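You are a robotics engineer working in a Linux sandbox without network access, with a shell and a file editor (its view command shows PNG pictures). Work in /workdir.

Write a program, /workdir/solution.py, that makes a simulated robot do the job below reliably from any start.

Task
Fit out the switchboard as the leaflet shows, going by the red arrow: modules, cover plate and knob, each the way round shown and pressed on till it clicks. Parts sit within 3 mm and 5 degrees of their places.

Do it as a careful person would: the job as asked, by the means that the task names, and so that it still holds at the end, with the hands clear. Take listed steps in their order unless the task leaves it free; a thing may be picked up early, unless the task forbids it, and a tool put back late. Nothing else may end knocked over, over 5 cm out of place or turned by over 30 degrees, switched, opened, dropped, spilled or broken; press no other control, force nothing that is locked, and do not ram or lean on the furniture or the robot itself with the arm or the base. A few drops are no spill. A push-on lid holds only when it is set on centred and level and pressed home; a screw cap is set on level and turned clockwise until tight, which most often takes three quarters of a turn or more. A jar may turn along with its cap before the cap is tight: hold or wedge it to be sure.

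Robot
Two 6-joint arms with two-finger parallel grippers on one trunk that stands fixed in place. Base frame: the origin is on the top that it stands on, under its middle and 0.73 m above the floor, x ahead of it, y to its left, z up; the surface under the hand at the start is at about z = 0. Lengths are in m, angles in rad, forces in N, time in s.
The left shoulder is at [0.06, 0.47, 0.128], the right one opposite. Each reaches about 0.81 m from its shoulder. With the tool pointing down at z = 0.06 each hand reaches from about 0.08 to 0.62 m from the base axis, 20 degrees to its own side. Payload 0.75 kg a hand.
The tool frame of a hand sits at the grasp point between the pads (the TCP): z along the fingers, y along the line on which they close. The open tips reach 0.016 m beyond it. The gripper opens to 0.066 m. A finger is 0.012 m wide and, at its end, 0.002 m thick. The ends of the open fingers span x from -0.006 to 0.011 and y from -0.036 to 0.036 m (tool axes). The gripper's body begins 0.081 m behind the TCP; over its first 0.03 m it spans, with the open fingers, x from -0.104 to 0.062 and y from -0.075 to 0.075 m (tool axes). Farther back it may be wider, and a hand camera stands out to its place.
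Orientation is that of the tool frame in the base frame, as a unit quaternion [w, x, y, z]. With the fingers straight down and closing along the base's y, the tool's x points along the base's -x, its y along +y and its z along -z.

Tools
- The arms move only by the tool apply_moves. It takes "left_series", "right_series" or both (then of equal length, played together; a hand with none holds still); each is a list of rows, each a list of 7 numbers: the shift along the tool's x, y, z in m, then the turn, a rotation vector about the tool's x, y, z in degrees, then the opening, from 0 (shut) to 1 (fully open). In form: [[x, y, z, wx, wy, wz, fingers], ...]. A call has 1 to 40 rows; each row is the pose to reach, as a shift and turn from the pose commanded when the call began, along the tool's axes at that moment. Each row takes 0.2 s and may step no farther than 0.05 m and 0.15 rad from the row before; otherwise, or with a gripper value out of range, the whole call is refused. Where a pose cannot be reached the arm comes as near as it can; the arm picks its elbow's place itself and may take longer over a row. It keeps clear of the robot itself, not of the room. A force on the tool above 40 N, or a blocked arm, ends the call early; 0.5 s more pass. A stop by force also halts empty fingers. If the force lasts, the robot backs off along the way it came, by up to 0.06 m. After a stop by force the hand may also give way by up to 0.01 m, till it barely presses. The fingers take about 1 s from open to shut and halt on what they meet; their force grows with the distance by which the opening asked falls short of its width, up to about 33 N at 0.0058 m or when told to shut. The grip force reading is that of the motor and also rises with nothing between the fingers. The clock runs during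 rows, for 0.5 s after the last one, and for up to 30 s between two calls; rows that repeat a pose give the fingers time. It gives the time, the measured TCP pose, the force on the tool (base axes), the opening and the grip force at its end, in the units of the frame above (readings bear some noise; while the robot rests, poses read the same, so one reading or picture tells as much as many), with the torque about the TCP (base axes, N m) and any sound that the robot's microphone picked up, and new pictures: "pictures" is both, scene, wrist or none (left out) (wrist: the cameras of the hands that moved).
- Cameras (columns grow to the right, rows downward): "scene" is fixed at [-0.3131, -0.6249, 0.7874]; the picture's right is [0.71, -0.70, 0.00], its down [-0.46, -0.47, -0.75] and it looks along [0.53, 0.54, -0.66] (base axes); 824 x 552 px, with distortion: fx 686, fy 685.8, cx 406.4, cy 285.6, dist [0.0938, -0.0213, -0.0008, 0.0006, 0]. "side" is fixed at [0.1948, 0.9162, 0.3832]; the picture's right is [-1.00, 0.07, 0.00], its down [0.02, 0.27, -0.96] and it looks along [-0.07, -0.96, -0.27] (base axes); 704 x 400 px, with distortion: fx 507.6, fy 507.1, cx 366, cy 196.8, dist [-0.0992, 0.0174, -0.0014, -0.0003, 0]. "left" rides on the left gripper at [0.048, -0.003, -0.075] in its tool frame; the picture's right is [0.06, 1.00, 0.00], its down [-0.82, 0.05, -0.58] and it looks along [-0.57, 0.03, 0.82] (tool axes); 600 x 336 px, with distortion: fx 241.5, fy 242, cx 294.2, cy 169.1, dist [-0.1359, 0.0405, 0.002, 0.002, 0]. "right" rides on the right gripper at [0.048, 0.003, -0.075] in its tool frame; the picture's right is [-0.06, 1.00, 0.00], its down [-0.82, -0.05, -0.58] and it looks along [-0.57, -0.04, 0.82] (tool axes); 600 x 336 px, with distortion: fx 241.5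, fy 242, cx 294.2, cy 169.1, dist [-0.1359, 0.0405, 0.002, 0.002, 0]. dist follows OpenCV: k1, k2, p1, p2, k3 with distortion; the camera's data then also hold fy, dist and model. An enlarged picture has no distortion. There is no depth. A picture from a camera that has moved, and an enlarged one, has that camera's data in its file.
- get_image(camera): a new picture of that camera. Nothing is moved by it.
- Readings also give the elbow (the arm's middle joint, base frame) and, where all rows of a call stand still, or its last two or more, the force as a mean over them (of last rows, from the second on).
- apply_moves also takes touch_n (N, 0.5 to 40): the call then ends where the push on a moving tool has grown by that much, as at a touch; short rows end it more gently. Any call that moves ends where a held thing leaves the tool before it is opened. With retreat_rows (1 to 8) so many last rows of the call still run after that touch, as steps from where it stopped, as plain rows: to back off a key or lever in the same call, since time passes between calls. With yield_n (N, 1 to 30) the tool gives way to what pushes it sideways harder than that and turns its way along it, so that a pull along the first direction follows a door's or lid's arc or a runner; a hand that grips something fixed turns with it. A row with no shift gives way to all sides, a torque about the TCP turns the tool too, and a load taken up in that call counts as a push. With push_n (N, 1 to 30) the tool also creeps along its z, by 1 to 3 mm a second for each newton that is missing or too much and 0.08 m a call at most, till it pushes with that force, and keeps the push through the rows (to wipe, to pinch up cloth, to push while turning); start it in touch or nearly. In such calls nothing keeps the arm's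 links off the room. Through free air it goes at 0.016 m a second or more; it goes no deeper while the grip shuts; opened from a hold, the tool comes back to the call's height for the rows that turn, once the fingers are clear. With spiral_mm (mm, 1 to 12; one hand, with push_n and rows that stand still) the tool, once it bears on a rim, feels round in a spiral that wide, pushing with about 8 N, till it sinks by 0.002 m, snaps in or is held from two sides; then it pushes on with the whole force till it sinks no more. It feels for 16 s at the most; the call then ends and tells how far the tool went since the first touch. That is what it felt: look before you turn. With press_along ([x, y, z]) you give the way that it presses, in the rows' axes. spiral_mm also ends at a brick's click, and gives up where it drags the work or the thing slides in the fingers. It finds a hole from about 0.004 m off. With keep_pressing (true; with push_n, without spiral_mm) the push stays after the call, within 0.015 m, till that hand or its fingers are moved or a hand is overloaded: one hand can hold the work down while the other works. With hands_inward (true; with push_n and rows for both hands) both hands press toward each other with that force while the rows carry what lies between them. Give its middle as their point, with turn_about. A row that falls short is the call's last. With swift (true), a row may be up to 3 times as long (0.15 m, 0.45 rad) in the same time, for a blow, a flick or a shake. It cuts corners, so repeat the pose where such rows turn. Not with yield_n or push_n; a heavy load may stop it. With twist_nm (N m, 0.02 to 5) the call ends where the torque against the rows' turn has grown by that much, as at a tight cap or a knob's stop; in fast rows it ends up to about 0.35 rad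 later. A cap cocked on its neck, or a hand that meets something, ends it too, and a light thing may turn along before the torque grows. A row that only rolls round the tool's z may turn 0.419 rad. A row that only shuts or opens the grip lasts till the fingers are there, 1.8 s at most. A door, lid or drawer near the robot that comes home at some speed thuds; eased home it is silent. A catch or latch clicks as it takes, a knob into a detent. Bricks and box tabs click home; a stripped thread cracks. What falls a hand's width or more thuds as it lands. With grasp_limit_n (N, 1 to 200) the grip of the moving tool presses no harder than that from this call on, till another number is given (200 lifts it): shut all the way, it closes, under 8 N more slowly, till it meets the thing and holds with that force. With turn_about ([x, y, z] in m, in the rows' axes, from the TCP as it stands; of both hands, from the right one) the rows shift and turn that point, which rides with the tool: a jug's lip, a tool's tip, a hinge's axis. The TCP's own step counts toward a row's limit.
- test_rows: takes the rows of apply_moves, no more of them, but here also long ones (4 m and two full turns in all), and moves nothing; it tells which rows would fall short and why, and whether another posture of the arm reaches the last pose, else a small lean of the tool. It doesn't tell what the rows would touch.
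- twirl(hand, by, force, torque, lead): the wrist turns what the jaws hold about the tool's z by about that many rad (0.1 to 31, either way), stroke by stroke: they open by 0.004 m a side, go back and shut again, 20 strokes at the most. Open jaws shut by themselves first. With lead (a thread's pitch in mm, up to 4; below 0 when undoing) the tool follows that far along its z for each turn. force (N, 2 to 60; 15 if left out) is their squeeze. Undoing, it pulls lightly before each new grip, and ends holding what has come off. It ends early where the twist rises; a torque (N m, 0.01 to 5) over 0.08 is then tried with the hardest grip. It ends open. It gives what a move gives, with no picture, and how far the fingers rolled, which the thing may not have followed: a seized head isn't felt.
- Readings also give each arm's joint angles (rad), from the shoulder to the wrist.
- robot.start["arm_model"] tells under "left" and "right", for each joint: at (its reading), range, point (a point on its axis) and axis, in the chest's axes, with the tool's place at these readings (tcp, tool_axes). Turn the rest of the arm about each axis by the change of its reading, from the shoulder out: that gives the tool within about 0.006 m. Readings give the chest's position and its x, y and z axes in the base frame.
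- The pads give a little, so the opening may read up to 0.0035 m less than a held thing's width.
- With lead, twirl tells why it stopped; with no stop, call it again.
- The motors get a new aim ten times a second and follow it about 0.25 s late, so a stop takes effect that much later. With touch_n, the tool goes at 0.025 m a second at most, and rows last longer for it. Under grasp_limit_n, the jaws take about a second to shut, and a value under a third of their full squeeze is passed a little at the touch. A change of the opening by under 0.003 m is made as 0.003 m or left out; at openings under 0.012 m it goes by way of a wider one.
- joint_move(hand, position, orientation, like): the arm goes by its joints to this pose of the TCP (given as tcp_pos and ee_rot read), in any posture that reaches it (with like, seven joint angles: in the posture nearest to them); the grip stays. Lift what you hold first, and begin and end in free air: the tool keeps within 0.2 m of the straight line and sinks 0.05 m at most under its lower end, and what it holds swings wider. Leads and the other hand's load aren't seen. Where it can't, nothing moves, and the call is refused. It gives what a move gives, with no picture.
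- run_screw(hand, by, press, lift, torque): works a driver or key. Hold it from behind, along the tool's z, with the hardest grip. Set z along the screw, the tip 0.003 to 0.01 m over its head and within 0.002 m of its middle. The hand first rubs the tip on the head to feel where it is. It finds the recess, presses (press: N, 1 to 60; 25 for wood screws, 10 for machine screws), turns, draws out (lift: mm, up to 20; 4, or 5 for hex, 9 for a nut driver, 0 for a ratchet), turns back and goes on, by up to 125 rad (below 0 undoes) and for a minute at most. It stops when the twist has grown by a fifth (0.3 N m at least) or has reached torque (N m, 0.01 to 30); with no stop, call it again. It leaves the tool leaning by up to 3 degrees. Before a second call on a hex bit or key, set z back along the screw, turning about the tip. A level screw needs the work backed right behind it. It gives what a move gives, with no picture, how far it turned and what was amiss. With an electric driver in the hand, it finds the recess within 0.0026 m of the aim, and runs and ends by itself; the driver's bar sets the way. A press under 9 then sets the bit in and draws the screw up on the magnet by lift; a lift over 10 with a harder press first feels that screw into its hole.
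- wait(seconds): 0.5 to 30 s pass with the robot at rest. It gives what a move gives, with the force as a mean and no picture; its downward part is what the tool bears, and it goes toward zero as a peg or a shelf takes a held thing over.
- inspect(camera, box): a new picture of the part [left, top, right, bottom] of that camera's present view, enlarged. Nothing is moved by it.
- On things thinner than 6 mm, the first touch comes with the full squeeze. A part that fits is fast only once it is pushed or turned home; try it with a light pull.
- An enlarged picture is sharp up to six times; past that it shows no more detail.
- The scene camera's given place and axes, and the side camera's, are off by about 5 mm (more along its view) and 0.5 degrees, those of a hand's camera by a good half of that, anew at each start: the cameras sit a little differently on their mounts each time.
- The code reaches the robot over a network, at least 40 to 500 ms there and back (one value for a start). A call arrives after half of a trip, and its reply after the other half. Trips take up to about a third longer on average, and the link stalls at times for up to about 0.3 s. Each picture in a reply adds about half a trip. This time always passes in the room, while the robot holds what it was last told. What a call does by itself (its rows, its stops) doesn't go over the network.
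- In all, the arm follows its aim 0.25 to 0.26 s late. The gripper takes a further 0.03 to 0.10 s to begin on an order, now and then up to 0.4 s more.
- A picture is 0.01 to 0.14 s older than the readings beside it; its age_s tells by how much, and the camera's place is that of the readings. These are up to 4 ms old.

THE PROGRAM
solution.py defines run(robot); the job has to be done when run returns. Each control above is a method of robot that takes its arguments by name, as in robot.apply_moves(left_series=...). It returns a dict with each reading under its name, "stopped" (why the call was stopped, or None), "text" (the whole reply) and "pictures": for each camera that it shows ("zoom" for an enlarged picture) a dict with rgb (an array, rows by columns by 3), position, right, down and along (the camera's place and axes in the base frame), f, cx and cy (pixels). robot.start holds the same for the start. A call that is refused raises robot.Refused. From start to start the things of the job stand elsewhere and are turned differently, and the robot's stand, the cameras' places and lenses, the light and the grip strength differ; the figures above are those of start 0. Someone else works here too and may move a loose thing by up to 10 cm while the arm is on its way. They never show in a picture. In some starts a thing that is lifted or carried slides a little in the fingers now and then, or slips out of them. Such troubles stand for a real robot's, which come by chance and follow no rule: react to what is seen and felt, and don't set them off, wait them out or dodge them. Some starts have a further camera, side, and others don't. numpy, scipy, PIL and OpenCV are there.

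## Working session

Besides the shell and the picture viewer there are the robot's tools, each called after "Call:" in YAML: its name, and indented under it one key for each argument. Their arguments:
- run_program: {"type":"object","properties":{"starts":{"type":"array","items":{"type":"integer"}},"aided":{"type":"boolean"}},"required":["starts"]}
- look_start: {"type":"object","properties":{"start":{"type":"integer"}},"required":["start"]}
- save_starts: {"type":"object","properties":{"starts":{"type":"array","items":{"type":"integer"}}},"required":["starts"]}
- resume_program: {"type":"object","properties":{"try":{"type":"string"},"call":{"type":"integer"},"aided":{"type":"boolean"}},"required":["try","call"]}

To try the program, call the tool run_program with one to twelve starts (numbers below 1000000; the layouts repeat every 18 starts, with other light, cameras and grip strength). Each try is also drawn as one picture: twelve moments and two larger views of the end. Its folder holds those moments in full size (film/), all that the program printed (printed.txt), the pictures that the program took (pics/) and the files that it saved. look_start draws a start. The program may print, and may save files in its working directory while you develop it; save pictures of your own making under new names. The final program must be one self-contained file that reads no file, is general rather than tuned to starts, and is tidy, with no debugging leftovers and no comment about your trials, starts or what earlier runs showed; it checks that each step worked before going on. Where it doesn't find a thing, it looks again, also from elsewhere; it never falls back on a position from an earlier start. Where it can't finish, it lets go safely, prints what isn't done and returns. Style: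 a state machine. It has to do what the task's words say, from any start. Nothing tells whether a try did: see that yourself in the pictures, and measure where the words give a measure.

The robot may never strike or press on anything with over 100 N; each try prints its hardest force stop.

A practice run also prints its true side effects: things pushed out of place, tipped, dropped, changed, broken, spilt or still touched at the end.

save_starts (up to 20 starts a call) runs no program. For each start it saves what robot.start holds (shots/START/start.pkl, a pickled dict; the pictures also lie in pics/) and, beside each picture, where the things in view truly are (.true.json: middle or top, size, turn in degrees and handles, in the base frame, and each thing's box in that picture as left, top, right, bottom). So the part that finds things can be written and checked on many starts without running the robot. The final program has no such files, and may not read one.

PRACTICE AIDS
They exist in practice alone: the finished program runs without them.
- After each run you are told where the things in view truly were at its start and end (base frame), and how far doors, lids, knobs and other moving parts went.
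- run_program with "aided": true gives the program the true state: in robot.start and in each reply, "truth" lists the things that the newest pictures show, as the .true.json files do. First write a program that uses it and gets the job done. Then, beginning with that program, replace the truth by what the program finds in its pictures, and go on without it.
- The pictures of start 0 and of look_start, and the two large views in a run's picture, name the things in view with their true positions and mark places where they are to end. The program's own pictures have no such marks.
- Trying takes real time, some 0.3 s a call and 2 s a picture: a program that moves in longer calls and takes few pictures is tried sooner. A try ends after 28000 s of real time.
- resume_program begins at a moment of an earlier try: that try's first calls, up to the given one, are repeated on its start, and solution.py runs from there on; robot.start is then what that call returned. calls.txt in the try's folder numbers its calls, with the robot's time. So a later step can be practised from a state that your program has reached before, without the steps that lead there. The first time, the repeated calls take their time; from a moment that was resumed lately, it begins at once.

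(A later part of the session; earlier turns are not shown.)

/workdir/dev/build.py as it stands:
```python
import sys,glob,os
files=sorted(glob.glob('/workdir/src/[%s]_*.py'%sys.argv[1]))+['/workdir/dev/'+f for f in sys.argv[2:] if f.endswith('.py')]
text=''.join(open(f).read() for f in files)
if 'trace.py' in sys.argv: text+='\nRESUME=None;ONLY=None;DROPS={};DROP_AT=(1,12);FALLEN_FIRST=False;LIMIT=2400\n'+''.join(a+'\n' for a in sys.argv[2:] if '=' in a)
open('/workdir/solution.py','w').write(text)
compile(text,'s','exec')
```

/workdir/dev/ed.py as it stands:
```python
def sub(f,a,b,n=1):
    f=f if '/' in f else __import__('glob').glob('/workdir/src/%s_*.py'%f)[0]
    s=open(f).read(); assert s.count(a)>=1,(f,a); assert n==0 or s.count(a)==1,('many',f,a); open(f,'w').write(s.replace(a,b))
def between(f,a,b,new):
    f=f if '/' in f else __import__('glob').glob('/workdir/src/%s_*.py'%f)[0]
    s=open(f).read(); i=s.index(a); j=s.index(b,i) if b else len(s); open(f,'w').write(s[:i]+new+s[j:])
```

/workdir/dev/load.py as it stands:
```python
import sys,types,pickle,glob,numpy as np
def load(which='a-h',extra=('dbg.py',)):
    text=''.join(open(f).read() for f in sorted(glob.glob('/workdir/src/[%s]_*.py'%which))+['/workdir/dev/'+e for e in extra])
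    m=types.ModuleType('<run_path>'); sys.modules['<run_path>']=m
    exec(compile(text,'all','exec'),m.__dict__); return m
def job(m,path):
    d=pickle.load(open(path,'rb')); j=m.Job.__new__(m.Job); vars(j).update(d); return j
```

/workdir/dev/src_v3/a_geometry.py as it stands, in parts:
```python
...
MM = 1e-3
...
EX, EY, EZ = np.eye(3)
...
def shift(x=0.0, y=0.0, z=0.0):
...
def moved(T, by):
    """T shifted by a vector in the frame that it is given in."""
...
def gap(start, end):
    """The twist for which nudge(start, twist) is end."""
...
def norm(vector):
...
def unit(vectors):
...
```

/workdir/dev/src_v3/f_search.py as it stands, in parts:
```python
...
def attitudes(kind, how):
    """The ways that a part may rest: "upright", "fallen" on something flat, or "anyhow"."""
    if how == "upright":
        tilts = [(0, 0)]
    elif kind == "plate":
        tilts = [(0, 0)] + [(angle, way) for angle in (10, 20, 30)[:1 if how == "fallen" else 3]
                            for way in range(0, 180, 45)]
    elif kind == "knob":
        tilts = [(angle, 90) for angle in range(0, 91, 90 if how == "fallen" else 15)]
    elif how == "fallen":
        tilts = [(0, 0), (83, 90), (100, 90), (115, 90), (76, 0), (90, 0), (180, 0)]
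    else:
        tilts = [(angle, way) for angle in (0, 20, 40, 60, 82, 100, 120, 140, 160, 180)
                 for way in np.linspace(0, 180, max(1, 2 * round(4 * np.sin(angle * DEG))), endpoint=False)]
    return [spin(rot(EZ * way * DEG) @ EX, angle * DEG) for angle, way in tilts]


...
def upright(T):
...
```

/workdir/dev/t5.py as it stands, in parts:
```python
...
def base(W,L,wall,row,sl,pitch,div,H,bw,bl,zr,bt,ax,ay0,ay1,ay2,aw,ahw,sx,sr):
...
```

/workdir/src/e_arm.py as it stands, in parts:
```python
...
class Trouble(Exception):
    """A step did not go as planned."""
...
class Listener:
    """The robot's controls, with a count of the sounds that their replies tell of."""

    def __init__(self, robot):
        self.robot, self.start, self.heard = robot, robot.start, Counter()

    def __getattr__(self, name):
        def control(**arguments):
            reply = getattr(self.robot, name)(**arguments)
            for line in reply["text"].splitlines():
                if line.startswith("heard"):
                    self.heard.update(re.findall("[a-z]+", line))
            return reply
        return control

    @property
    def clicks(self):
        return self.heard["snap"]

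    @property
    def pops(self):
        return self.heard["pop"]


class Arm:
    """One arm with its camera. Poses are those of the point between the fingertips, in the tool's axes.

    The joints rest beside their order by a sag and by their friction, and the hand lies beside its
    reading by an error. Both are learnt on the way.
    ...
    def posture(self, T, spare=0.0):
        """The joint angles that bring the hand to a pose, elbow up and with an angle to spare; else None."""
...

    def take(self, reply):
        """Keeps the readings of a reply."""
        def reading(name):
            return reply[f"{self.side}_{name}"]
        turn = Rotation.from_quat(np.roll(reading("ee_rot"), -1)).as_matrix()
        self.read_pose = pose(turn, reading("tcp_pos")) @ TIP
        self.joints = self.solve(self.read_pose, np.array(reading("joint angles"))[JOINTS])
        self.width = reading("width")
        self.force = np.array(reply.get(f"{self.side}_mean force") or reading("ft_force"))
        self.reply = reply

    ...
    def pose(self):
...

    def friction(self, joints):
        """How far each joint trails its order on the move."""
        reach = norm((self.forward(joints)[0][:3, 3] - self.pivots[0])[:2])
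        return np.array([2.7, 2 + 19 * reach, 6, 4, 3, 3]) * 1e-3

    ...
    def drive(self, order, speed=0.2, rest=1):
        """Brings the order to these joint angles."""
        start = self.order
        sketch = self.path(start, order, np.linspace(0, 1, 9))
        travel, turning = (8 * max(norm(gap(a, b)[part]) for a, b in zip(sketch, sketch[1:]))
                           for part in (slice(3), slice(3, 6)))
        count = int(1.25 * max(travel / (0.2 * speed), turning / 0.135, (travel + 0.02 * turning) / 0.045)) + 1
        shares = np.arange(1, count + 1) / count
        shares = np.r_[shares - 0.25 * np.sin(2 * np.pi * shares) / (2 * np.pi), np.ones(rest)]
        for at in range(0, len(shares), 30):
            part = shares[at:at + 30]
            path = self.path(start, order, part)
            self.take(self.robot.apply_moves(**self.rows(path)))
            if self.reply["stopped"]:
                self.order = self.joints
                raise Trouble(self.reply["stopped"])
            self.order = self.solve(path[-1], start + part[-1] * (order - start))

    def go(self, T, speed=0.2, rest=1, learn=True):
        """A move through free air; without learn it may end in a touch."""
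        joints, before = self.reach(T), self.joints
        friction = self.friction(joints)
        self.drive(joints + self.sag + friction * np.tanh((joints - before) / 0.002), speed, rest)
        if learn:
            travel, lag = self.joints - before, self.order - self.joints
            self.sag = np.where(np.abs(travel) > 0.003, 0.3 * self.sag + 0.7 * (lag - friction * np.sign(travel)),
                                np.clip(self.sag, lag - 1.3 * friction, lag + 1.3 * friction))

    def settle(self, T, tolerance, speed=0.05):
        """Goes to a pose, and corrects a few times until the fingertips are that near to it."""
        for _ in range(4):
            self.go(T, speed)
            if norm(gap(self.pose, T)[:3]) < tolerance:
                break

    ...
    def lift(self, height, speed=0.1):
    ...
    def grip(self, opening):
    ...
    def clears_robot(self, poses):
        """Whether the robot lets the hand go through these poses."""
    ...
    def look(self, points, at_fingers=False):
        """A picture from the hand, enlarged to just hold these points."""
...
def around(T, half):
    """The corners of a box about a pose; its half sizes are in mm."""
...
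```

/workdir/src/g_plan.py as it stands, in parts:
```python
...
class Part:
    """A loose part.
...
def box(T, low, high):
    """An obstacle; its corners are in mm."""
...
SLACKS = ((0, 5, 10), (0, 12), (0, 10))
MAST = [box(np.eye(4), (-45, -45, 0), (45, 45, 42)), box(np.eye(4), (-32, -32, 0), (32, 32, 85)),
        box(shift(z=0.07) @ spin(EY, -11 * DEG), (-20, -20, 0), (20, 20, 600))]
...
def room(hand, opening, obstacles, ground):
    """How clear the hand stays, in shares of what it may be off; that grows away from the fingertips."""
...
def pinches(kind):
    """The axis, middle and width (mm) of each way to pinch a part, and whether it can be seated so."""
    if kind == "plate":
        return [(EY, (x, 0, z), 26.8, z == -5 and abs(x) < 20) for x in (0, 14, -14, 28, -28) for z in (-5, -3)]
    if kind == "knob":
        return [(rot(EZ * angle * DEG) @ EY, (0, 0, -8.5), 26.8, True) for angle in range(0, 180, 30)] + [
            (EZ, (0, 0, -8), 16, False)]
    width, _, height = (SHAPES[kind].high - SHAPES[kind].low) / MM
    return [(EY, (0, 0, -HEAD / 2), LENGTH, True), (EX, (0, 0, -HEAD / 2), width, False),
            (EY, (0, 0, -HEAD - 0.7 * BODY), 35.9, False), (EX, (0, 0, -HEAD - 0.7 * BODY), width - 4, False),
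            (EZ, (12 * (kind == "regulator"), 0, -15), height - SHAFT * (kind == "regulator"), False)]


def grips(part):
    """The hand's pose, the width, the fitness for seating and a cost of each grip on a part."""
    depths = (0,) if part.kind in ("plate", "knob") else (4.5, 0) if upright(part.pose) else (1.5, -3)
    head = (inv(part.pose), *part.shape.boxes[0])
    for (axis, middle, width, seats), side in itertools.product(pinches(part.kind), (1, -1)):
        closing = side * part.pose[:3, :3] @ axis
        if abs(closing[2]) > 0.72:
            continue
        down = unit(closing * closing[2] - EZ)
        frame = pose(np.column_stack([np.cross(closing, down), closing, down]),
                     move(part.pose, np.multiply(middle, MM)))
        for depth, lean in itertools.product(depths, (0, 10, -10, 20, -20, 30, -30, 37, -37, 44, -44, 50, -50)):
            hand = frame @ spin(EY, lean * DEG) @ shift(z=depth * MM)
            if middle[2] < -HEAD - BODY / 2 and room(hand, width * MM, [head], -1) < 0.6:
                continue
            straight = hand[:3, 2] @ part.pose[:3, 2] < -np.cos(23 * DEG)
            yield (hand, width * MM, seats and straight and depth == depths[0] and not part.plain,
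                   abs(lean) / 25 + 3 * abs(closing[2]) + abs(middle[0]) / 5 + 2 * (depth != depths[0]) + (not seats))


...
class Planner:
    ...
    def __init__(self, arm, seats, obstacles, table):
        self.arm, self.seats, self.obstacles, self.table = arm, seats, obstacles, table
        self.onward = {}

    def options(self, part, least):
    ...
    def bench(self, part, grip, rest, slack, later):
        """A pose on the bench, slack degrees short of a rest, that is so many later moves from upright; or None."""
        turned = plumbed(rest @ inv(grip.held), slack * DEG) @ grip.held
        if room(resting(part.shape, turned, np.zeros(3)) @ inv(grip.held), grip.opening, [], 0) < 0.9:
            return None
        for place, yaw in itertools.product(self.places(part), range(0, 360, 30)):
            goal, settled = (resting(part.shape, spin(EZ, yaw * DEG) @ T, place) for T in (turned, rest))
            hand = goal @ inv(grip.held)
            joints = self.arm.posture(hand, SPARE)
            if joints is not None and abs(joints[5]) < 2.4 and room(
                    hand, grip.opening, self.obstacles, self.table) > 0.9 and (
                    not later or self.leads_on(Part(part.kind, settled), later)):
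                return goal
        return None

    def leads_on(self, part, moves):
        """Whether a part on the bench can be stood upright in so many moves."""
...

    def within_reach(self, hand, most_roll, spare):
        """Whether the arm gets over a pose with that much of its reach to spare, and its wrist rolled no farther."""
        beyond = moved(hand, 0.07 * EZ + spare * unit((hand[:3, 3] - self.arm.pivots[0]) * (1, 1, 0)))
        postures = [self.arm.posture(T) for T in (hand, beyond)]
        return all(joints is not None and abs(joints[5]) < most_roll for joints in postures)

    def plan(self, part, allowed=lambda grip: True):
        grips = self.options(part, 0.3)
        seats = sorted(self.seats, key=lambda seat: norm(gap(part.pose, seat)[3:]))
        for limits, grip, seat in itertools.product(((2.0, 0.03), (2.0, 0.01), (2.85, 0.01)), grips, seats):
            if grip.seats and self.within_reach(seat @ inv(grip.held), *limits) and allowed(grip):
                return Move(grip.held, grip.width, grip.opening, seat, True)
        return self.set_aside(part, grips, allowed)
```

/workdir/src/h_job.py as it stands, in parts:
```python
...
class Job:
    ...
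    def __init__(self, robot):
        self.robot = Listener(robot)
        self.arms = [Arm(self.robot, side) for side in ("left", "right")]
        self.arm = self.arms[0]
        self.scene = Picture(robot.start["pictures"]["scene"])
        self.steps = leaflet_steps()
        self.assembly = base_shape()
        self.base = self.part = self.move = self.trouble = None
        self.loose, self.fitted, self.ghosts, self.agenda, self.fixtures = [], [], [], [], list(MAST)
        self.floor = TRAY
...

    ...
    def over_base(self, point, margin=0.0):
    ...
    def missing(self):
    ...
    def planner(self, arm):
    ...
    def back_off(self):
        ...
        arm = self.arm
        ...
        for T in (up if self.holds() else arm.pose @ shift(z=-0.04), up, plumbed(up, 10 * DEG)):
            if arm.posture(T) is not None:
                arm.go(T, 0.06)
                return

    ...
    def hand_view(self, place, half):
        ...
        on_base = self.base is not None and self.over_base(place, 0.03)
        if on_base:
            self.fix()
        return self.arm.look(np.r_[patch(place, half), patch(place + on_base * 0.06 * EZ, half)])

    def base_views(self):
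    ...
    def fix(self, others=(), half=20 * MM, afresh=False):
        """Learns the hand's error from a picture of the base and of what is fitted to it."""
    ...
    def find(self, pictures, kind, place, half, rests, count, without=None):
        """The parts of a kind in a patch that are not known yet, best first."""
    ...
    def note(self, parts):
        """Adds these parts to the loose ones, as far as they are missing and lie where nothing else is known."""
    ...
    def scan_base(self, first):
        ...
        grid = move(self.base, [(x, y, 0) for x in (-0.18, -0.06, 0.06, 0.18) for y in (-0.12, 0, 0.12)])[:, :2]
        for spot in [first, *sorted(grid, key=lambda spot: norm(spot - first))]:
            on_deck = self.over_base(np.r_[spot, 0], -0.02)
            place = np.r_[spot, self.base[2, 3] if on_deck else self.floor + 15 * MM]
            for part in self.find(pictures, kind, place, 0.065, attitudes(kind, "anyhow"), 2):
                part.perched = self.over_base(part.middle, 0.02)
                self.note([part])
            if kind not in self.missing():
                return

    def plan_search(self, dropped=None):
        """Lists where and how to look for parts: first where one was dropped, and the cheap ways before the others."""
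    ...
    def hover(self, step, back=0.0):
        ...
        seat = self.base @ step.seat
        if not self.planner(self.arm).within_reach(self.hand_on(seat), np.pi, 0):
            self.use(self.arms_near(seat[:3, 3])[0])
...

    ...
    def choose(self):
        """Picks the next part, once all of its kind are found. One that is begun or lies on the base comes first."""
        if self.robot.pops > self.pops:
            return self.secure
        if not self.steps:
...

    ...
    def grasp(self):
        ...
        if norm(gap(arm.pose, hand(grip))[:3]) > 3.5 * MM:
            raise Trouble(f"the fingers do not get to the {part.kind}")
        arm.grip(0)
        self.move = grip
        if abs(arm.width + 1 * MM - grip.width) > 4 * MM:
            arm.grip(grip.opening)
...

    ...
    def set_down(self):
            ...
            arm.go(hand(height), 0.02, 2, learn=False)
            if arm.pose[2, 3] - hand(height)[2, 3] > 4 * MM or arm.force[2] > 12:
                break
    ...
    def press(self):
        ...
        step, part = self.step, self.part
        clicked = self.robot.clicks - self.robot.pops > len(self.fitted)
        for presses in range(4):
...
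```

```bash
cd /workdir; cp -r src dev/src_v4; cat > dev/e1.py <<'E'
from ed import *
# arm
sub('e','''    def take(self, reply):''','''    def within_reach(self, T, most_roll, spare):
        """Whether the arm gets over a pose with that much of its reach to spare, and its wrist rolled no farther."""
        beyond = moved(T, 0.07 * EZ + spare * unit((T[:3, 3] - self.pivots[0]) * (1, 1, 0)))
        return all(joints is not None and abs(joints[5]) < most_roll for joints in map(self.posture, (T, beyond)))

    def take(self, reply):''')
sub('e','''    def friction(self, joints):''','''    @property
    def touches(self):
        """Whether the hand bears on something below it."""
        return self.force[2] > 10

    def friction(self, joints):''')
sub('e','''                raise Trouble(self.reply["stopped"])
''','''                raise Trouble(self.reply["stopped"])
            if "out of reach" in self.reply["text"]:
                self.order = self.joints + self.sag
                raise Trouble("the arm falls short of a pose")
''')
sub('e','''        if learn:
            travel''','''        if learn and not self.touches:
            travel''')
sub('e','''            if norm(gap(self.pose, T)[:3]) < tolerance:
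''','''            if norm(gap(self.pose, T)[:3]) < tolerance or self.touches:
''')
# plan
between('g','    def within_reach(','    def plan(','')
sub('g','self.within_reach(seat','self.arm.within_reach(seat')
sub('g','''(0, 0, -8.5), 26.8, True) for angle in range(0, 180, 30)] + [''','''(0, 0, -8), 26.8, True) for angle in range(0, 180, 30)] + [''')
sub('g','''def grips(part):
    """The hand's pose, the width, the fitness for seating and a cost of each grip on a part."""
    depths = (0,) if part.kind in ("plate", "knob") else (4.5, 0) if upright(part.pose) else (1.5, -3)
''','''def grip_depths(part):
    """How far (mm) the fingertips may go past the middle of a pinch. At a knob they stay above the tray's rim."""
    if part.kind == "plate":
        return (0,)
    if part.kind == "knob":
        return (-2,) if abs(part.pose[2, 2]) > 0.9 else (3, 0)
    return (4.5, 0) if upright(part.pose) else (1.5, -3)


def grips(part):
    """The hand's pose, the width, the fitness for seating and a cost of each grip on a part."""
    depths = grip_depths(part)
''')
sub('g','''        self.onward = {}
''','''        self.foot = [box(shift(*arm.pivots[0, :2]), low, high) for low, high in FOOT]
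        self.onward = {}
''')
sub('g','''MAST = [box''','''FOOT = (((-170, -130, 0), (170, 130, 50)), ((-100, -100, 0), (100, 100, 150)))
MAST = [box''')
sub('g','''            if joints is not None and abs(joints[5]) < 2.4 and room(
                    hand, grip.opening, self.obstacles, self.table) > 0.9 and (
                    not later or self.leads_on(Part(part.kind, settled), later)):
                return goal
''','''            if joints is None or abs(joints[5]) > 2.4:
                continue
            clear = min(room(hand, grip.opening, self.obstacles, self.table),
                        room(hand @ shift(z=-0.04), grip.opening, self.foot, self.table))
            if clear > 0.9 and (not later or self.leads_on(Part(part.kind, settled), later)):
                return goal
''')
sub('f','''        tilts = [(0, 0)] + [(angle, way) for angle in (10, 20, 30)[:1 if how == "fallen" else 3]
                            for way in range(0, 180, 45)]''','''        tilts = [(0, 0)] + [(angle, way) for angle in ((10,) if how == "fallen" else (10, 20, 30, 40))
                            for way in range(0, 180, 45)]''')
# job
sub('h','self.planner(self.arm).within_reach(','self.arm.within_reach(')
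sub('h','''            if arm.posture(T) is not None:
                arm.go(T, 0.06)''','''            if arm.clears_robot([T]):
                arm.go(T, 0.06)''')
sub('h','''        if on_base:
            self.fix()
''','''        if on_base:
            with contextlib.suppress(BaseLost):
                self.fix()
''')
sub('h','''        arm = self.arm
        picture = arm.look(around(self.base, (150''','''        arm = self.arm
        others = [*others, *((part.shape, part.pose) for part in self.loose if part.perched)]
        picture = arm.look(around(self.base, (150''')
sub('h','''        for spot in [first, *sorted(grid, key=lambda spot: norm(spot - first))]:
            on_deck = self.over_base(np.r_[spot, 0], -0.02)
            place = np.r_[spot, self.base[2, 3] if on_deck else self.floor + 15 * MM]
            for part in self.find(pictures, kind, place, 0.065, attitudes(kind, "anyhow"), 2):
                part.perched = self.over_base(part.middle, 0.02)
                self.note([part])
            if kind not in self.missing():
                return
''','''        for spot in [first, *sorted(grid, key=lambda spot: norm(spot - first))]:
            on_deck = self.over_base(np.r_[spot, 0], -0.02)
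            for high in (on_deck, not on_deck)[:1 + (kind == "plate")]:
                place = np.r_[spot, self.base[2, 3] if high else self.floor + 15 * MM]
                for part in self.find(pictures, kind, place, 0.065, attitudes(kind, "anyhow"), 2):
                    part.perched = self.over_base(part.middle, 0.02)
                    self.note([part])
                if kind not in self.missing():
                    return
''')
sub('h','''        if self.robot.pops > self.pops:
''','''        if self.robot.pops > self.pops and self.robot.caught < len(self.fitted):
''')
sub('h','''self.robot.clicks - self.robot.pops > len(self.fitted)''','''self.robot.caught > len(self.fitted)''')
sub('e','''        return self.heard["pop"]
''','''        return self.heard["pop"]

    @property
    def caught(self):
        """How many parts have clicked home and not come loose again."""
        return self.clicks - self.pops
''')
sub('h','''            raise Trouble(f"the fingers do not get to the {part.kind}")
''','''            raise Trouble(f"the fingers do not get to the {part.kind}")
        if arm.touches:
            arm.lift(1.5 * MM, 0.02)
''')
sub('h','''or arm.force[2] > 12:''','''or arm.touches:''')
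E
cd dev && python3 e1.py && cat t21.py
```

```text
from t20 import *
j=job(m,'/workdir/runs/023_start0/job0200.pkl'); j.loose=[]; j.part=None
rng=np.random.default_rng(int(sys.argv[1]))
bad=0;n=0
while n<70:
    kind=rng.choice(['switch','switch','socket','regulator','knob'])
    x,y=rng.uniform(0.02,0.36),rng.uniform(-0.3,0.3)
    loc=np.abs(move(inv(j.base),[x,y,0])[:2])
    if (loc<(0.083,0.073)).all(): z=j.base[2,3]
    elif (loc<(0.105,0.095)).all(): continue
    elif (loc<(0.125,0.105)).all(): z=j.base[2,3]-0.0337
    elif (loc<(0.15,0.13)).all(): continue
    else: z=j.floor
    if np.hypot(x,y)<0.1: continue
    rest=[np.eye(4),spin(EY,83*DEG),spin(EY,-83*DEG),spin(EX,76*DEG),spin(EX,-76*DEG),spin(EX,np.pi)][rng.integers(6)]
    if kind=='knob': rest=[np.eye(4),spin(EX,np.pi/2),spin(EX,np.pi)][rng.integers(3)]
    T=resting(SHAPES[kind],spin(EZ,rng.uniform(0,6.28))@rest,np.array([x,y,z]))
    j.steps=[s for s in leaflet_steps() if s.kind==kind]
    part=Part(kind,T); n+=1; t=time.time()
    ok=[j.planner(a).plan(part) is not None for a in j.arms]
    if not any(ok) or time.time()-t>6: bad+=1; print(kind,part.middle.round(3),round(tilt(T)/DEG),ok,[len(j.planner(a).options(part,0.3)) for a in j.arms],'%.1fs'%(time.time()-t))
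print(bad,n)
```

```bash
cd /workdir/dev; cat t20.py; (python3 t21.py 1 & python3 t21.py 2; wait) 2>&1 | tail -20; python3 - <<'E'
import json,glob
for s in range(18):
    f=glob.glob(f'/workdir/shots/{s}/pics/*scene*.true.json')[0]
    d=json.load(open(f))
    print(s,[(t['centre'],t['yaw']) for t in d if 'knob' in t['name']], [(t['centre'],t['yaw']) for t in d if 'plate' in t['name']])
E
```

```text
from load import *
import time
m=load(); globals().update({k:v for k,v in vars(m).items() if not k.startswith('__')})
def chain(j,part):
    for arm in j.arms:
        p=Part(part.kind,part.pose.copy()); out=[]
        for k in range(5):
            t=time.time(); P=j.planner(arm); g=P.plan(p)
            if g is None: out.append('NONE %.1fs'%(time.time()-t)); break
            H0=p.pose@inv(g.held); H1=g.goal@inv(g.held)
            out.append('[w%.0f lean%.0f>%.0f tilt%.0f %.1fs]'%(g.width/MM,180-tilt(H0)/DEG,180-tilt(H1)/DEG,tilt(g.goal)/DEG,time.time()-t))
            if g.seats: out.append('SEAT'); break
            cands=[r for l in range(3) for r in rests(p.kind,g,l)]
            r=max(cands,key=lambda r:r[2,:3]@g.goal[2,:3])
            a=np.cross(g.goal[:3,:3]@r[2,:3],EZ); R=rot(unit(a)*np.arcsin(min(1,norm(a))))
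            p.pose=resting(p.shape,pose(R@g.goal[:3,:3]),np.r_[move(g.goal,p.shape.middle)[:2],P.table])
        print('  ',arm.side,' '.join(out))
if __name__=='__main__':
  for path in sys.argv[1:]:
    j=job(m,path); part=j.part; print(path,part.kind,part.middle.round(3),round(tilt(part.pose)/DEG),part.perched)
    chain(j,part)
0 70
0 70Traceback (most recent call last):
  File "<stdin>", line 5, in <module>
TypeError: string indices must be integers, not 'str'
```

```bash
cd /workdir; python3 - <<'E'
import json,glob
for s in range(18):
    f=glob.glob(f'/workdir/shots/{s}/pics/*scene*.true.json')[0]
    d=json.load(open(f)); d=d['things'] if isinstance(d,dict) else d
    print(s,[(t['centre'],t['yaw']) for t in d if 'knob' in t['name']], [(t['centre'],t['yaw']) for t in d if 'plate' in t['name']])
E
python3 dev/build.py a-h dbg.py trace.py LIMIT=3000
```

```text
0 [([0.082, -0.331, 0.012], 161.0)] [([0.264, -0.245, 0.021], -90.0)]
1 [([0.148, -0.326, 0.012], -7.0)] [([0.268, -0.245, 0.021], -89.0)]
2 [([0.107, -0.332, 0.012], -21.0)] [([0.264, -0.245, 0.021], -90.0)]
3 [([0.109, -0.265, 0.012], -90.0)] [([0.264, -0.245, 0.021], -90.0)]
4 [([0.081, -0.328, 0.012], -54.0)] [([0.264, -0.245, 0.021], -90.0)]
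5 [([-0.013, -0.278, 0.008], 137.0)] [([0.264, -0.245, 0.021], -90.0)]
6 [([-0.053, -0.207, 0.008], 56.0)] [([0.264, -0.245, 0.021], -90.0)]
7 [([0.109, -0.265, 0.012], -90.0)] [([0.264, -0.245, 0.021], -90.0)]
8 [([0.109, -0.265, 0.012], -90.0)] [([0.264, -0.245, 0.021], -90.0)]
9 [([0.008, -0.239, 0.008], 46.0)] [([0.264, -0.245, 0.021], -90.0)]
10 [([0.109, -0.265, 0.012], -90.0)] [([0.264, -0.245, 0.021], -90.0)]
11 [([-0.05, -0.236, 0.008], -178.0)] [([0.264, -0.245, 0.021], -90.0)]
12 [([0.11, -0.326, 0.012], 75.0)] [([0.264, -0.245, 0.021], -90.0)]
13 [([0.109, -0.265, 0.012], -90.0)] [([0.264, -0.245, 0.021], -90.0)]
14 [([0.015, -0.313, 0.008], 146.0)] [([0.264, -0.245, 0.021], -90.0)]
15 [([0.048, -0.328, 0.008], 65.0)] [([0.264, -0.245, 0.021], -90.0)]
16 [([-0.033, -0.263, 0.008], 18.0)] [([0.264, -0.245, 0.021], -90.0)]
17 [([-0.032, -0.256, 0.008], 84.0)] [([0.264, -0.245, 0.021], -90.0)]
```

Call:
run_program:
  starts: [105,123,110,115,120,128]
  aided: true

```text
start 105: the program ran to its end; ended at 1364 s after 905 calls; force stops 0; side effects: none; picture: runs/032_start105/film.png
truly, at the start (base frame, m): switchboard base middle [0.184, 0.005, 0.032], turned -90.0 degrees; white switch module middle [0.334, 0.084, 0.015], turned 144.0 degrees; white switch module middle [0.314, 0.245, 0.021], turned -90.0 degrees; white switch module middle [0.229, 0.185, 0.021], turned -90.0 degrees; white switch module middle [0.229, 0.245, 0.021], turned -90.0 degrees; red indicator module middle [0.314, 0.305, 0.021], turned -90.0 degrees; grey blank module middle [0.229, 0.305, 0.019], turned -90.0 degrees; white socket module middle [0.139, 0.26, 0.019], turned -90.0 degrees; black charger module middle [0.109, -0.18, 0.019],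 turned -90.0 degrees; cream regulator module middle [0.139, 0.18, 0.025], turned -90.0 degrees; gold cover plate middle [0.264, -0.245, 0.021], turned -90.0 degrees; black regulator knob middle [0.048, -0.328, 0.008], turned 65.0 degrees
truly, at the end (base frame, m): switchboard base middle [0.184, 0.005, 0.032], turned -90.0 degrees; white switch module middle [0.221, -0.007, 0.059], turned -91.0 degrees; white switch module middle [0.221, 0.016, 0.059], turned -91.0 degrees; white switch module middle [0.221, 0.061, 0.059], turned -91.0 degrees; white switch module middle [0.221, 0.039, 0.059], turned -91.0 degrees; red indicator module middle [0.147, 0.061, 0.059], turned -90.0 degrees; grey blank module middle [0.147, -0.052, 0.057], turned -91.0 degrees; white socket module middle [0.147, 0.027, 0.057], turned -90.0 degrees; black charger module middle [0.147, -0.018, 0.057], turned -90.0 degrees; cream regulator module middle [0.221, -0.041, 0.063], turned -90.0 degrees; gold cover plate middle [0.184, 0.005, 0.065], turned -90.0 degrees; black regulator knob middle [0.221, -0.041, 0.08], turned -89.0 degrees
real 1007 s left 0 {'heard': 11, 'snap': 11} []

start 123: the program ran to its end; ended at 1374 s after 911 calls; force stops 0; side effects: none; picture: runs/032_start123/film.png
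truly, at the start (base frame, m): switchboard base middle [0.184, 0.005, 0.032], turned -90.0 degrees; white switch module middle [0.334, 0.084, 0.015], turned 144.0 degrees; white switch module middle [0.314, 0.245, 0.021], turned -90.0 degrees; white switch module middle [0.229, 0.185, 0.021], turned -90.0 degrees; white switch module middle [0.229, 0.245, 0.021], turned -90.0 degrees; red indicator module middle [0.314, 0.305, 0.021], turned -90.0 degrees; grey blank module middle [0.229, 0.305, 0.019], turned -90.0 degrees; white socket module middle [0.139, 0.26, 0.019], turned -90.0 degrees; black charger module middle [0.109, -0.18, 0.019], turned -90.0 degrees; cream regulator module middle [0.139, 0.18, 0.025], turned -90.0 degrees; gold cover plate middle [0.264, -0.245, 0.021], turned -90.0 degrees; black regulator knob middle [0.048, -0.328, 0.008], turned 65.0 degrees
truly, at the end (base frame, m): switchboard base middle [0.184, 0.005, 0.032], turned -90.0 degrees; white switch module middle [0.221, -0.006, 0.059], turned -91.0 degrees; white switch module middle [0.221, 0.016, 0.059], turned -92.0 degrees; white switch module middle [0.221, 0.061, 0.059], turned -90.0 degrees; white switch module middle [0.221, 0.039, 0.059], turned -92.0 degrees; red indicator module middle [0.147, 0.062, 0.059], turned -90.0 degrees; grey blank module middle [0.147, -0.051, 0.057], turned -91.0 degrees; white socket module middle [0.147, 0.028, 0.057], turned -90.0 degrees; black charger module middle [0.147, -0.018, 0.057], turned -90.0 degrees; cream regulator module middle [0.221, -0.04, 0.063], turned -91.0 degrees; gold cover plate middle [0.184, 0.005, 0.065], turned -91.0 degrees; black regulator knob middle [0.221, -0.04, 0.08], turned -89.0 degrees
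real 1017 s left 0 {'heard': 11, 'snap': 11} []

start 110: the program ran to its end; ended at 960 s after 783 calls; force stops 0; side effects: none; picture: runs/032_start110/film.png
truly, at the start (base frame, m): switchboard base middle [0.184, 0.005, 0.032], turned -90.0 degrees; white switch module middle [0.342, 0.161, 0.015], turned 4.0 degrees; white switch module middle [0.314, 0.245, 0.021], turned -90.0 degrees; white switch module middle [0.229, 0.185, 0.021], turned -90.0 degrees; white switch module middle [0.229, 0.245, 0.021], turned -90.0 degrees; red indicator module middle [0.314, 0.305, 0.021], turned -90.0 degrees; grey blank module middle [0.229, 0.305, 0.019], turned -90.0 degrees; white socket module middle [0.139, 0.26, 0.019], turned -90.0 degrees; black charger module middle [0.0, -0.181, 0.015], turned 160.0 degrees; cream regulator module middle [0.139, 0.18, 0.025], turned -90.0 degrees; gold cover plate middle [0.264, -0.245, 0.021], turned -90.0 degrees; black regulator knob middle [0.107, -0.332, 0.012], turned -21.0 degrees; switchboard leaflet middle [0.483, 0.054, 0.133], turned -91.0 degrees
truly, at the end (base frame, m): switchboard base middle [0.184, 0.005, 0.032], turned -90.0 degrees; white switch module middle [0.221, -0.007, 0.059], turned -89.0 degrees; white switch module middle [0.221, 0.016, 0.059], turned -91.0 degrees; white switch module middle [0.221, 0.061, 0.059], turned -89.0 degrees; white switch module middle [0.221, 0.039, 0.059], turned -90.0 degrees; red indicator module middle [0.147, 0.061, 0.059], turned -89.0 degrees; grey blank module middle [0.147, -0.052, 0.057], turned -90.0 degrees; white socket module middle [0.147, 0.027, 0.057], turned -91.0 degrees; black charger module middle [0.146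, -0.018, 0.057], turned 90.0 degrees; cream regulator module middle [0.221, -0.04, 0.063], turned -90.0 degrees; gold cover plate middle [0.184, 0.005, 0.065], turned -90.0 degrees; black regulator knob middle [0.221, -0.04, 0.08], turned -89.0 degrees; switchboard leaflet middle [0.483, 0.054, 0.133], turned -91.0 degrees
real 781 s left 0 {'heard': 11, 'snap': 11} []

start 115: the program ran to its end; ended at 1407 s after 930 calls; force stops 0; side effects: none; picture: runs/032_start115/film.png
truly, at the start (base frame, m): switchboard base middle [0.184, 0.005, 0.032], turned -90.0 degrees; white switch module middle [0.332, 0.097, 0.015], turned 140.0 degrees; white switch module middle [0.314, 0.245, 0.021], turned -90.0 degrees; white switch module middle [0.229, 0.185, 0.021], turned -90.0 degrees; white switch module middle [0.229, 0.245, 0.021], turned -90.0 degrees; red indicator module middle [0.314, 0.305, 0.021], turned -90.0 degrees; grey blank module middle [0.229, 0.305, 0.019], turned -90.0 degrees; white socket module middle [0.139, 0.26, 0.019], turned -90.0 degrees; black charger module middle [0.109, -0.18, 0.019], turned -90.0 degrees; cream regulator module middle [0.139, 0.18, 0.025], turned -90.0 degrees; gold cover plate middle [0.264, -0.245, 0.021], turned -90.0 degrees; black regulator knob middle [0.109, -0.265, 0.012], turned -90.0 degrees; switchboard leaflet middle [0.481, 0.0, 0.133], turned -90.0 degrees; green parts tray middle [0.214, 0.0, 0.008], turned -90.0 degrees
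truly, at the end (base frame, m): switchboard base middle [0.184, 0.005, 0.032], turned -90.0 degrees; white switch module middle [0.221, -0.006, 0.059], turned -90.0 degrees; white switch module middle [0.221, 0.016, 0.059], turned -89.0 degrees; white switch module middle [0.221, 0.061, 0.059], turned -90.0 degrees; white switch module middle [0.221, 0.039, 0.059], turned -91.0 degrees; red indicator module middle [0.147, 0.061, 0.059], turned -90.0 degrees; grey blank module middle [0.147, -0.052, 0.057], turned -90.0 degrees; white socket module middle [0.147, 0.027, 0.057], turned -90.0 degrees; black charger module middle [0.147, -0.018, 0.057], turned -90.0 degrees; cream regulator module middle [0.221, -0.04, 0.063], turned -90.0 degrees; gold cover plate middle [0.184, 0.005, 0.065], turned -90.0 degrees; black regulator knob middle [0.221, -0.04, 0.08], turned -89.0 degrees
real 1067 s left 0 {'heard': 13, 'snap': 12, 'pop': 1} []

start 120: the program ran to its end; ended at 1186 s after 936 calls; force stops 0; side effects: none; picture: runs/032_start120/film.png
truly, at the start (base frame, m): switchboard base middle [0.184, 0.005, 0.032], turned -90.0 degrees; white switch module middle [0.314, 0.185, 0.021], turned -90.0 degrees; white switch module middle [0.314, 0.245, 0.021], turned -90.0 degrees; white switch module middle [0.229, 0.185, 0.021], turned -90.0 degrees; white switch module middle [0.229, 0.245, 0.021], turned -90.0 degrees; red indicator module middle [0.314, 0.305, 0.021], turned -90.0 degrees; grey blank module middle [0.229, 0.305, 0.019], turned -90.0 degrees; white socket module middle [0.139, 0.26, 0.019], turned -90.0 degrees; black charger module middle [0.109, -0.18, 0.019], turned -90.0 degrees; cream regulator module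 middle [0.03, 0.092, 0.021], turned 179.0 degrees; gold cover plate middle [0.264, -0.245, 0.021], turned -90.0 degrees; black regulator knob middle [0.11, -0.326, 0.012], turned 75.0 degrees
truly, at the end (base frame, m): switchboard base middle [0.184, 0.005, 0.032], turned -90.0 degrees; white switch module middle [0.221, 0.039, 0.059], turned -89.0 degrees; white switch module middle [0.221, -0.006, 0.059], turned -90.0 degrees; white switch module middle [0.221, 0.061, 0.059], turned -90.0 degrees; white switch module middle [0.221, 0.016, 0.059], turned -89.0 degrees; red indicator module middle [0.147, 0.061, 0.059], turned -89.0 degrees; grey blank module middle [0.147, -0.052, 0.057], turned -89.0 degrees; white socket module middle [0.147, 0.028, 0.057], turned -89.0 degrees; black charger module middle [0.147, -0.018, 0.057], turned -91.0 degrees; cream regulator module middle [0.221, -0.04, 0.063], turned -90.0 degrees; gold cover plate middle [0.184, 0.005, 0.065], turned -90.0 degrees; black regulator knob middle [0.221, -0.04, 0.08], turned -91.0 degrees
real 971 s left 0 {'heard': 11, 'snap': 11} ['regulator:slip']

start 128: the program ran to its end; ended at 1006 s after 815 calls; force stops 0; side effects: none; picture: runs/032_start128/film.png
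truly, at the start (base frame, m): switchboard base middle [0.184, 0.005, 0.032], turned -90.0 degrees; white switch module middle [0.342, 0.161, 0.015], turned 4.0 degrees; white switch module middle [0.314, 0.245, 0.021], turned -90.0 degrees; white switch module middle [0.229, 0.185, 0.021], turned -90.0 degrees; white switch module middle [0.229, 0.245, 0.021], turned -90.0 degrees; red indicator module middle [0.314, 0.305, 0.021], turned -90.0 degrees; grey blank module middle [0.229, 0.305, 0.019], turned -90.0 degrees; white socket module middle [0.139, 0.26, 0.019], turned -90.0 degrees; black charger module middle [0.0, -0.181, 0.015], turned 160.0 degrees; cream regulator module middle [0.139, 0.18, 0.025], turned -90.0 degrees; gold cover plate middle [0.264, -0.245, 0.021], turned -90.0 degrees; black regulator knob middle [0.107, -0.332, 0.012], turned -21.0 degrees; switchboard leaflet middle [0.483, 0.054, 0.133], turned -91.0 degrees
truly, at the end (base frame, m): switchboard base middle [0.184, 0.005, 0.032], turned -90.0 degrees; white switch module middle [0.221, -0.007, 0.059], turned -90.0 degrees; white switch module middle [0.221, 0.016, 0.059], turned -90.0 degrees; white switch module middle [0.221, 0.061, 0.059], turned -90.0 degrees; white switch module middle [0.221, 0.039, 0.059], turned -90.0 degrees; red indicator module middle [0.147, 0.061, 0.059], turned -90.0 degrees; grey blank module middle [0.147, -0.052, 0.057], turned -90.0 degrees; white socket module middle [0.147, 0.027, 0.057], turned -90.0 degrees; black charger module middle [0.147, -0.018, 0.057], turned 90.0 degrees; cream regulator module middle [0.221, -0.04, 0.063], turned -90.0 degrees; gold cover plate middle [0.184, 0.005, 0.065], turned -90.0 degrees; black regulator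 knob middle [0.221, -0.04, 0.08], turned -90.0 degrees; switchboard leaflet middle [0.483, 0.054, 0.133], turned -91.0 degrees
real 820 s left 0 {'heard': 11, 'snap': 11} []
```

```bash
cd /workdir; grep -n "pop" runs/032_start115/trace.txt; n=$(grep -n "pop" runs/032_start115/trace.txt | head -1 | cut -d: -f1); sed -n "$((n-45)),$((n+45))p" runs/032_start115/trace.txt
```

```text
296:   ! ['heard: pop']
   see 87 indicator q0.93 v0.86 [0.2 -0.9 0.3] [0.3 1.8 0.2]
insert indicator call 444 t 516
   see 88 indicator q0.91 v0.86 [0.0 -0.0 0.0] [0.2 0.0 0.0]
   see 89 base q0.89 v0.50 [1.5 -0.3 1.6] [-0.1 -0.3 -0.7]
   descend 1.0 [-2.9 0.3 9.6] [-0.1 0.4 -0.1] F[1.0 -1.0 3.0]
   see 90 indicator q0.95 v0.86 [-0.0 -0.1 -0.1] [0.3 -0.0 -0.0]
   see 91 base q0.86 v0.50 [-0.2 -0.2 -0.5] [-0.0 -0.0 -0.1]
   descend 0.6 [0.5 -0.7 4.4] [0.2 -0.0 0.4] F[0.0 -2.0 3.0]
   descend 0.6 [0.1 0.5 4.9] [-0.1 -0.3 -0.2] F[0.0 -1.0 3.0]
   descend 0 [0.1 -0.8 -2.7] [0.1 0.0 0.2] F[0.0 -1.0 3.0]
   sink [-0.5 -0.6 -10.6] [0.1 0.0 0.2] F[0.0 -1.0 3.0]
   grip 52.0 52.1
press indicator call 471 t 549
   see 92 base q0.89 v0.59 [0.1 0.5 -0.7] [0.0 0.1 0.1]
   off [-0.2 -0.3 1.0 0.2 -0.0 -0.2]
   grip 0.0 0.0
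   descend 0.8 [0.2 -1.3 3.2]
   push 2 [0.3 -1.0 0.2] [-0.0 -1.0 9.0]
   push 7 [0.3 -1.0 0.1] [-0.0 -1.0 12.0]
   push 12 [0.1 -0.9 -0.0] [0.0 -0.0 17.0]
   ! ['heard: snap']
   push 16 [0.3 -0.6 -0.8] [1.0 -2.0 21.0]
   push 0 [0.2 -0.6 -0.7] [0.0 0.0 6.0]
   see 93 base q0.89 v0.59 [-0.0 -0.1 0.2] [0.1 0.1 -0.0]
   off [0.0 -0.2 -0.1 0.2 0.1 0.1]
approach socket call 490 t 569
   plan left 0.2s seat w45/58 z[0.0 0.0 -1.0] x[-0.0 1.0 -0.0]
   search 94 socket [145.0 264.0 3.0] p1 n1 0s 0.94 [146.0 264.7 32.8] y-90 t0
grasp socket call 496 t 574
   plan left 0.5s seat w45/58 z[0.0 0.0 -1.0] x[0.0 1.0 0.0]
   settle [-1.4 0.4 -0.9] [-1.0 5.0 -2.0]
   see 95 socket q0.93 v1.00 [-0.5 -0.1 0.0] [-0.0 0.1 -0.4]
   settle [0.8 0.6 -0.3] [2.0 -6.0 -0.0]
   see 96 socket q0.92 v1.00 [0.1 -0.1 0.2] [-0.2 0.2 -0.1]
   settle [-0.7 -0.5 0.3] [-0.0 -1.0 4.0]
   grip 0.0 43.9
   see 97 socket q0.93 v0.87 [0.0 -0.1 -0.0] [0.5 0.6 0.1]
insert socket call 507 t 584
   see 98 socket q0.79 v0.87 [0.0 -0.0 0.0] [0.3 0.5 -0.1]
   see 99 base q0.89 v0.54 [0.1 -0.3 0.4] [0.1 -0.0 0.1]
   descend 1.0 [0.4 -0.9 12.0] [0.0 0.2 0.1] F[0.0 -2.0 3.0]
   see 100 socket q0.93 v0.87 [0.1 -0.0 -0.0] [0.2 0.5 -0.1]
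   see 101 base q0.89 v0.54 [-0.5 0.1 -0.0] [-0.0 -0.0 -0.1]
   descend 0.6 [-0.8 0.9 3.1] [-0.0 -0.4 -0.1] F[0.0 -1.0 2.0]
   descend 0.6 [-0.1 -0.6 2.0] [-0.1 0.0 -0.1] F[0.0 -1.0 3.0]
   ! ['heard: pop']
   descend 0 [-0.9 0.1 -2.7] [0.1 -0.0 -0.1] F[0.0 -1.0 3.0]
   sink [-0.6 -0.2 -11.0] [0.1 -0.2 -0.1] F[1.0 -2.0 3.0]
   grip 52.0 51.8
press socket call 534 t 617
   see 102 base q0.87 v0.62 [0.2 -0.0 -0.4] [0.1 0.1 0.2]
   off [0.2 -0.4 0.7 0.0 -0.1 0.0]
   grip 0.0 0.0
   descend 0.8 [0.8 -1.3 3.6]
   push 2 [0.7 -0.4 0.3] [0.0 -0.0 7.0]
   push 7 [0.6 -0.4 0.0] [0.0 -2.0 12.0]
   push 12 [0.6 -0.3 -0.1] [0.0 -0.0 16.0]
   ! ['heard: snap']
   push 16 [0.2 -0.1 -0.9] [1.0 -3.0 20.0]
   push 0 [0.2 -0.1 -0.8] [1.0 -4.0 6.0]
   see 103 base q0.87 v0.62 [0.2 0.2 -0.0] [0.0 0.1 -0.1]
   off [-0.1 -0.1 -0.4 0.0 -0.1 0.1]
secure charger call 553 t 636
   see 104 base q0.87 v0.67 [-0.2 -0.2 0.1] [-0.0 -0.1 0.0]
   grip 0.0 0.0
   descend 0.8 [-0.5 -0.5 2.6]
   push 2 [-0.6 -0.6 -0.3] [-0.0 1.0 5.0]
   push 7 [-0.5 -0.5 -0.4] [1.0 -4.0 14.0]
   push 12 [-0.5 -0.5 -0.4] [0.0 2.0 15.0]
   push 16 [-0.6 -0.4 -0.4] [1.0 -4.0 20.0]
   push 20 [-0.5 -0.4 -0.4] [0.0 1.0 21.0]
   push 0 [-0.6 -0.6 -0.3] [-1.0 3.0 2.0]
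   see 105 base q0.88 v0.66 [0.2 -0.1 0.1] [-0.1 -0.1 -0.1]
   grip 0.0 0.0
   descend 0.8 [0.2 0.1 2.5]
   push 2 [-0.7 0.8 0.4] [0.0 0.0 5.0]
   push 7 [-0.7 0.8 0.1] [0.0 -1.0 11.0]
   push 12 [-0.8 0.7 -0.1] [-0.0 2.0 17.0]
   ! ['heard: snap']
   push 16 [-0.9 1.1 -0.5] [1.0 -0.0 22.0]
   push 0 [-0.8 1.0 -0.4] [-1.0 1.0 6.0]
   see 106 base q0.86 v0.42 [-2.2 -0.6 -0.3] [0.1 0.0 0.6]
   grip 31.0 31.0
   descend 0.8 [0.5 -1.3 2.9]
   push 2 [-0.1 -0.1 0.0] [-0.0 2.0 5.0]
   push 7 [-0.1 -0.0 0.0] [1.0 -1.0 12.0]
   push 12 [-0.1 0.0 -0.1] [2.0 -4.0 18.0]
   push 16 [-0.1 -0.1 0.0] [-0.0 3.0 18.0]
   push 20 [-0.0 0.0 -0.1] [2.0 -5.0 25.0]
   push 0 [-0.1 -0.2 0.0] [0.0 -0.0 5.0]
   see 107 base q0.86 v0.52 [0.1 0.2 0.4] [0.2 0.0 -0.2]
```

```bash
cd /workdir; n=$(grep -n "TROUBLE" runs/032_start120/trace.txt | head -1 | cut -d: -f1); sed -n "$((n-28)),$((n+40))p" runs/032_start120/trace.txt
```

```text
   see 65 regulator q0.44 v0.79 [-0.8 -0.4 0.2] [2.5 -0.3 -0.1]
   see 66 regulator q0.34 v0.84 [0.2 -0.6 1.6] [-1.0 3.6 -1.3]
   see 67 regulator q0.36 v0.76 [-1.1 -0.8 3.3] [0.9 -0.1 0.9]
   see 68 regulator q0.24 v0.85 [0.1 -1.7 5.7] [0.6 2.6 -1.7]
   see 69 regulator q0.28 v0.78 [-0.5 0.7 1.2] [1.3 -0.6 -0.4]
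   settle [-0.3 -0.8 0.1] [5.0 -1.0 -3.0]
   grip 59.0 58.8
approach regulator call 342 t 361
   plan left 0.1s seat w45/58 z[0.15 0.08 -0.98] x[-0.9 -0.5 -0.2]
   search 70 regulator [365.0 439.0 0.0] p1 n1 0s 0.90 [361.7 442.2 28.8] y30 t2
grasp regulator call 349 t 367
   plan left 1.9s seat w45/58 z[0.15 0.09 -0.98] x[-0.9 -0.5 -0.2]
   settle [-0.2 -0.6 -0.3] [5.0 -1.0 -1.0]
   see 71 regulator q0.89 v1.00 [2.3 -0.7 0.6] [-0.2 0.0 -0.1]
   settle [0.4 0.4 0.4] [1.0 -0.0 3.0]
   see 72 regulator q0.80 v1.00 [0.4 -0.7 -0.0] [-0.1 0.0 -0.1]
   settle [-0.3 0.9 -0.1] [0.0 -1.0 4.0]
   grip 0.0 43.9
   see 73 regulator q0.75 v0.83 [0.8 0.2 1.6] [0.5 1.7 0.3]
   see 74 regulator q0.75 v0.83 [0.8 0.2 1.6] [0.5 1.7 0.3]
   see 75 regulator q0.75 v0.83 [-0.4 -0.5 1.6] [4.3 -5.1 0.1]
   see 76 regulator q0.74 v0.83 [2.1 0.9 1.8] [-3.3 8.5 0.4]
   see 77 regulator q0.74 v0.83 [-1.6 -1.2 1.8] [8.1 -11.8 -0.1]
   see 78 regulator q0.40 v0.85 [3.7 6.7 -7.3] [2.7 -3.1 0.2]
   see 79 regulator q0.25 v0.80 [1.8 1.7 -0.9] [3.6 -4.8 0.1]
   see 80 regulator q0.41 v0.81 [3.9 8.0 -7.2] [0.1 -0.2 -0.3]
insert regulator call 359 t 376
   ! ['stopped in row 7 (left hand): the held thing left the tool; the commanded pose is now the measured one']
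TROUBLE stopped in row 7 (left hand): the held thing left the tool; the commanded pose is now the measured one ['insert:1782', 'travel:1389', 'go:796']
   truth [353.0 438.0 21.0] y37 t0
recover regulator call 361 t 379
   grip 66.0 66.0
lose regulator call 365 t 381
   search 81 regulator [363.0 442.0 2.0] p1 n1 0s 0.77 [346.5 441.5 30.1] y37 t2
approach regulator call 369 t 385
   plan left 0.1s seat w45/58 z[0.13 0.12 -0.98] x[-0.8 -0.6 -0.2]
   search 82 regulator [346.0 442.0 -1.0] p1 n1 0s 0.91 [352.2 440.5 28.0] y36 t2
grasp regulator call 374 t 390
   plan left 0.5s seat w45/58 z[0.14 0.1 -0.98] x[-0.8 -0.6 -0.2]
   settle [-0.1 -0.2 -0.0] [5.0 -0.0 -1.0]
   see 83 regulator q0.90 v1.00 [2.3 -0.7 1.3] [-0.2 0.2 -0.0]
   settle [0.3 0.1 0.9] [1.0 -0.0 3.0]
   see 84 regulator q0.82 v1.00 [0.8 -0.2 0.4] [-0.0 -0.0 -0.1]
   settle [0.9 0.3 0.4] [1.0 -1.0 3.0]
   grip 0.0 44.0
   see 85 regulator q0.78 v0.83 [-0.6 -0.7 0.2] [0.5 2.1 -0.1]
insert regulator call 384 t 397
   see 86 regulator q0.75 v0.83 [0.0 0.1 0.0] [0.0 -0.0 0.1]
   see 87 regulator q0.75 v0.83 [0.0 0.1 0.0] [0.0 -0.0 0.1]
   see 88 regulator q0.76 v0.83 [0.0 1.5 -0.0] [-7.6 -0.1 0.2]
   see 89 regulator q0.73 v0.83 [0.0 -1.4 0.3] [7.8 0.0 -0.1]
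   see 90 regulator q0.38 v0.79 [-0.6 0.2 4.3] [0.1 -0.5 1.0]
   see 91 regulator q0.71 v0.83 [0.1 -2.8 0.9] [15.6 0.1 -0.3]
   see 92 regulator q0.37 v0.79 [-0.7 2.2 4.8] [-9.6 -0.7 1.2]
   see 93 regulator q0.43 v0.77 [1.6 -1.7 1.4] [-0.0 -0.1 -0.6]
   see 94 base q0.79 v0.29 [-0.5 -0.3 -0.7] [0.1 -0.3 -0.1]
   descend 1.0 [0.1 0.4 9.3] [0.1 0.0 0.2] F[-0.0 -0.0 2.0]
   see 95 regulator q0.77 v0.83 [-0.0 0.2 0.3] [0.4 -0.2 0.1]
   see 96 regulator q0.77 v0.83 [-0.0 0.2 0.3] [0.4 -0.2 0.1]
   see 97 regulator q0.77 v0.82 [0.0 1.7 0.2] [-7.4 -0.2 0.3]
   see 98 regulator q0.76 v0.83 [-0.0 -1.3 0.6] [8.1 -0.2 -0.0]
   see 99 regulator q0.43 v0.79 [-0.2 0.6 4.8] [0.5 -0.4 0.9]
   see 100 regulator q0.71 v0.83 [0.0 -2.8 1.0] [15.6 -0.1 -0.2]
   see 101 regulator q0.34 v0.77 [-0.2 3.7 5.8] [-4.6 -0.6 1.1]
   see 102 regulator q0.52 v0.83 [0.4 -6.1 -7.4] [-0.1 -0.1 -0.7]
   see 103 base q0.79 v0.27 [0.1 -0.2 -0.1] [-0.1 0.1 -0.0]
   descend 0.6 [0.4 1.1 3.4] [-0.3 0.1 -0.0] F[-0.0 0.0 2.0]
   descend 0.6 [-0.2 -0.4 3.6] [-0.1 -0.1 -0.1] F[1.0 -0.0 2.0]
   descend 0 [-0.6 -0.3 -5.5] [-0.0 0.3 0.0] F[-1.0 3.0 1.0]
```

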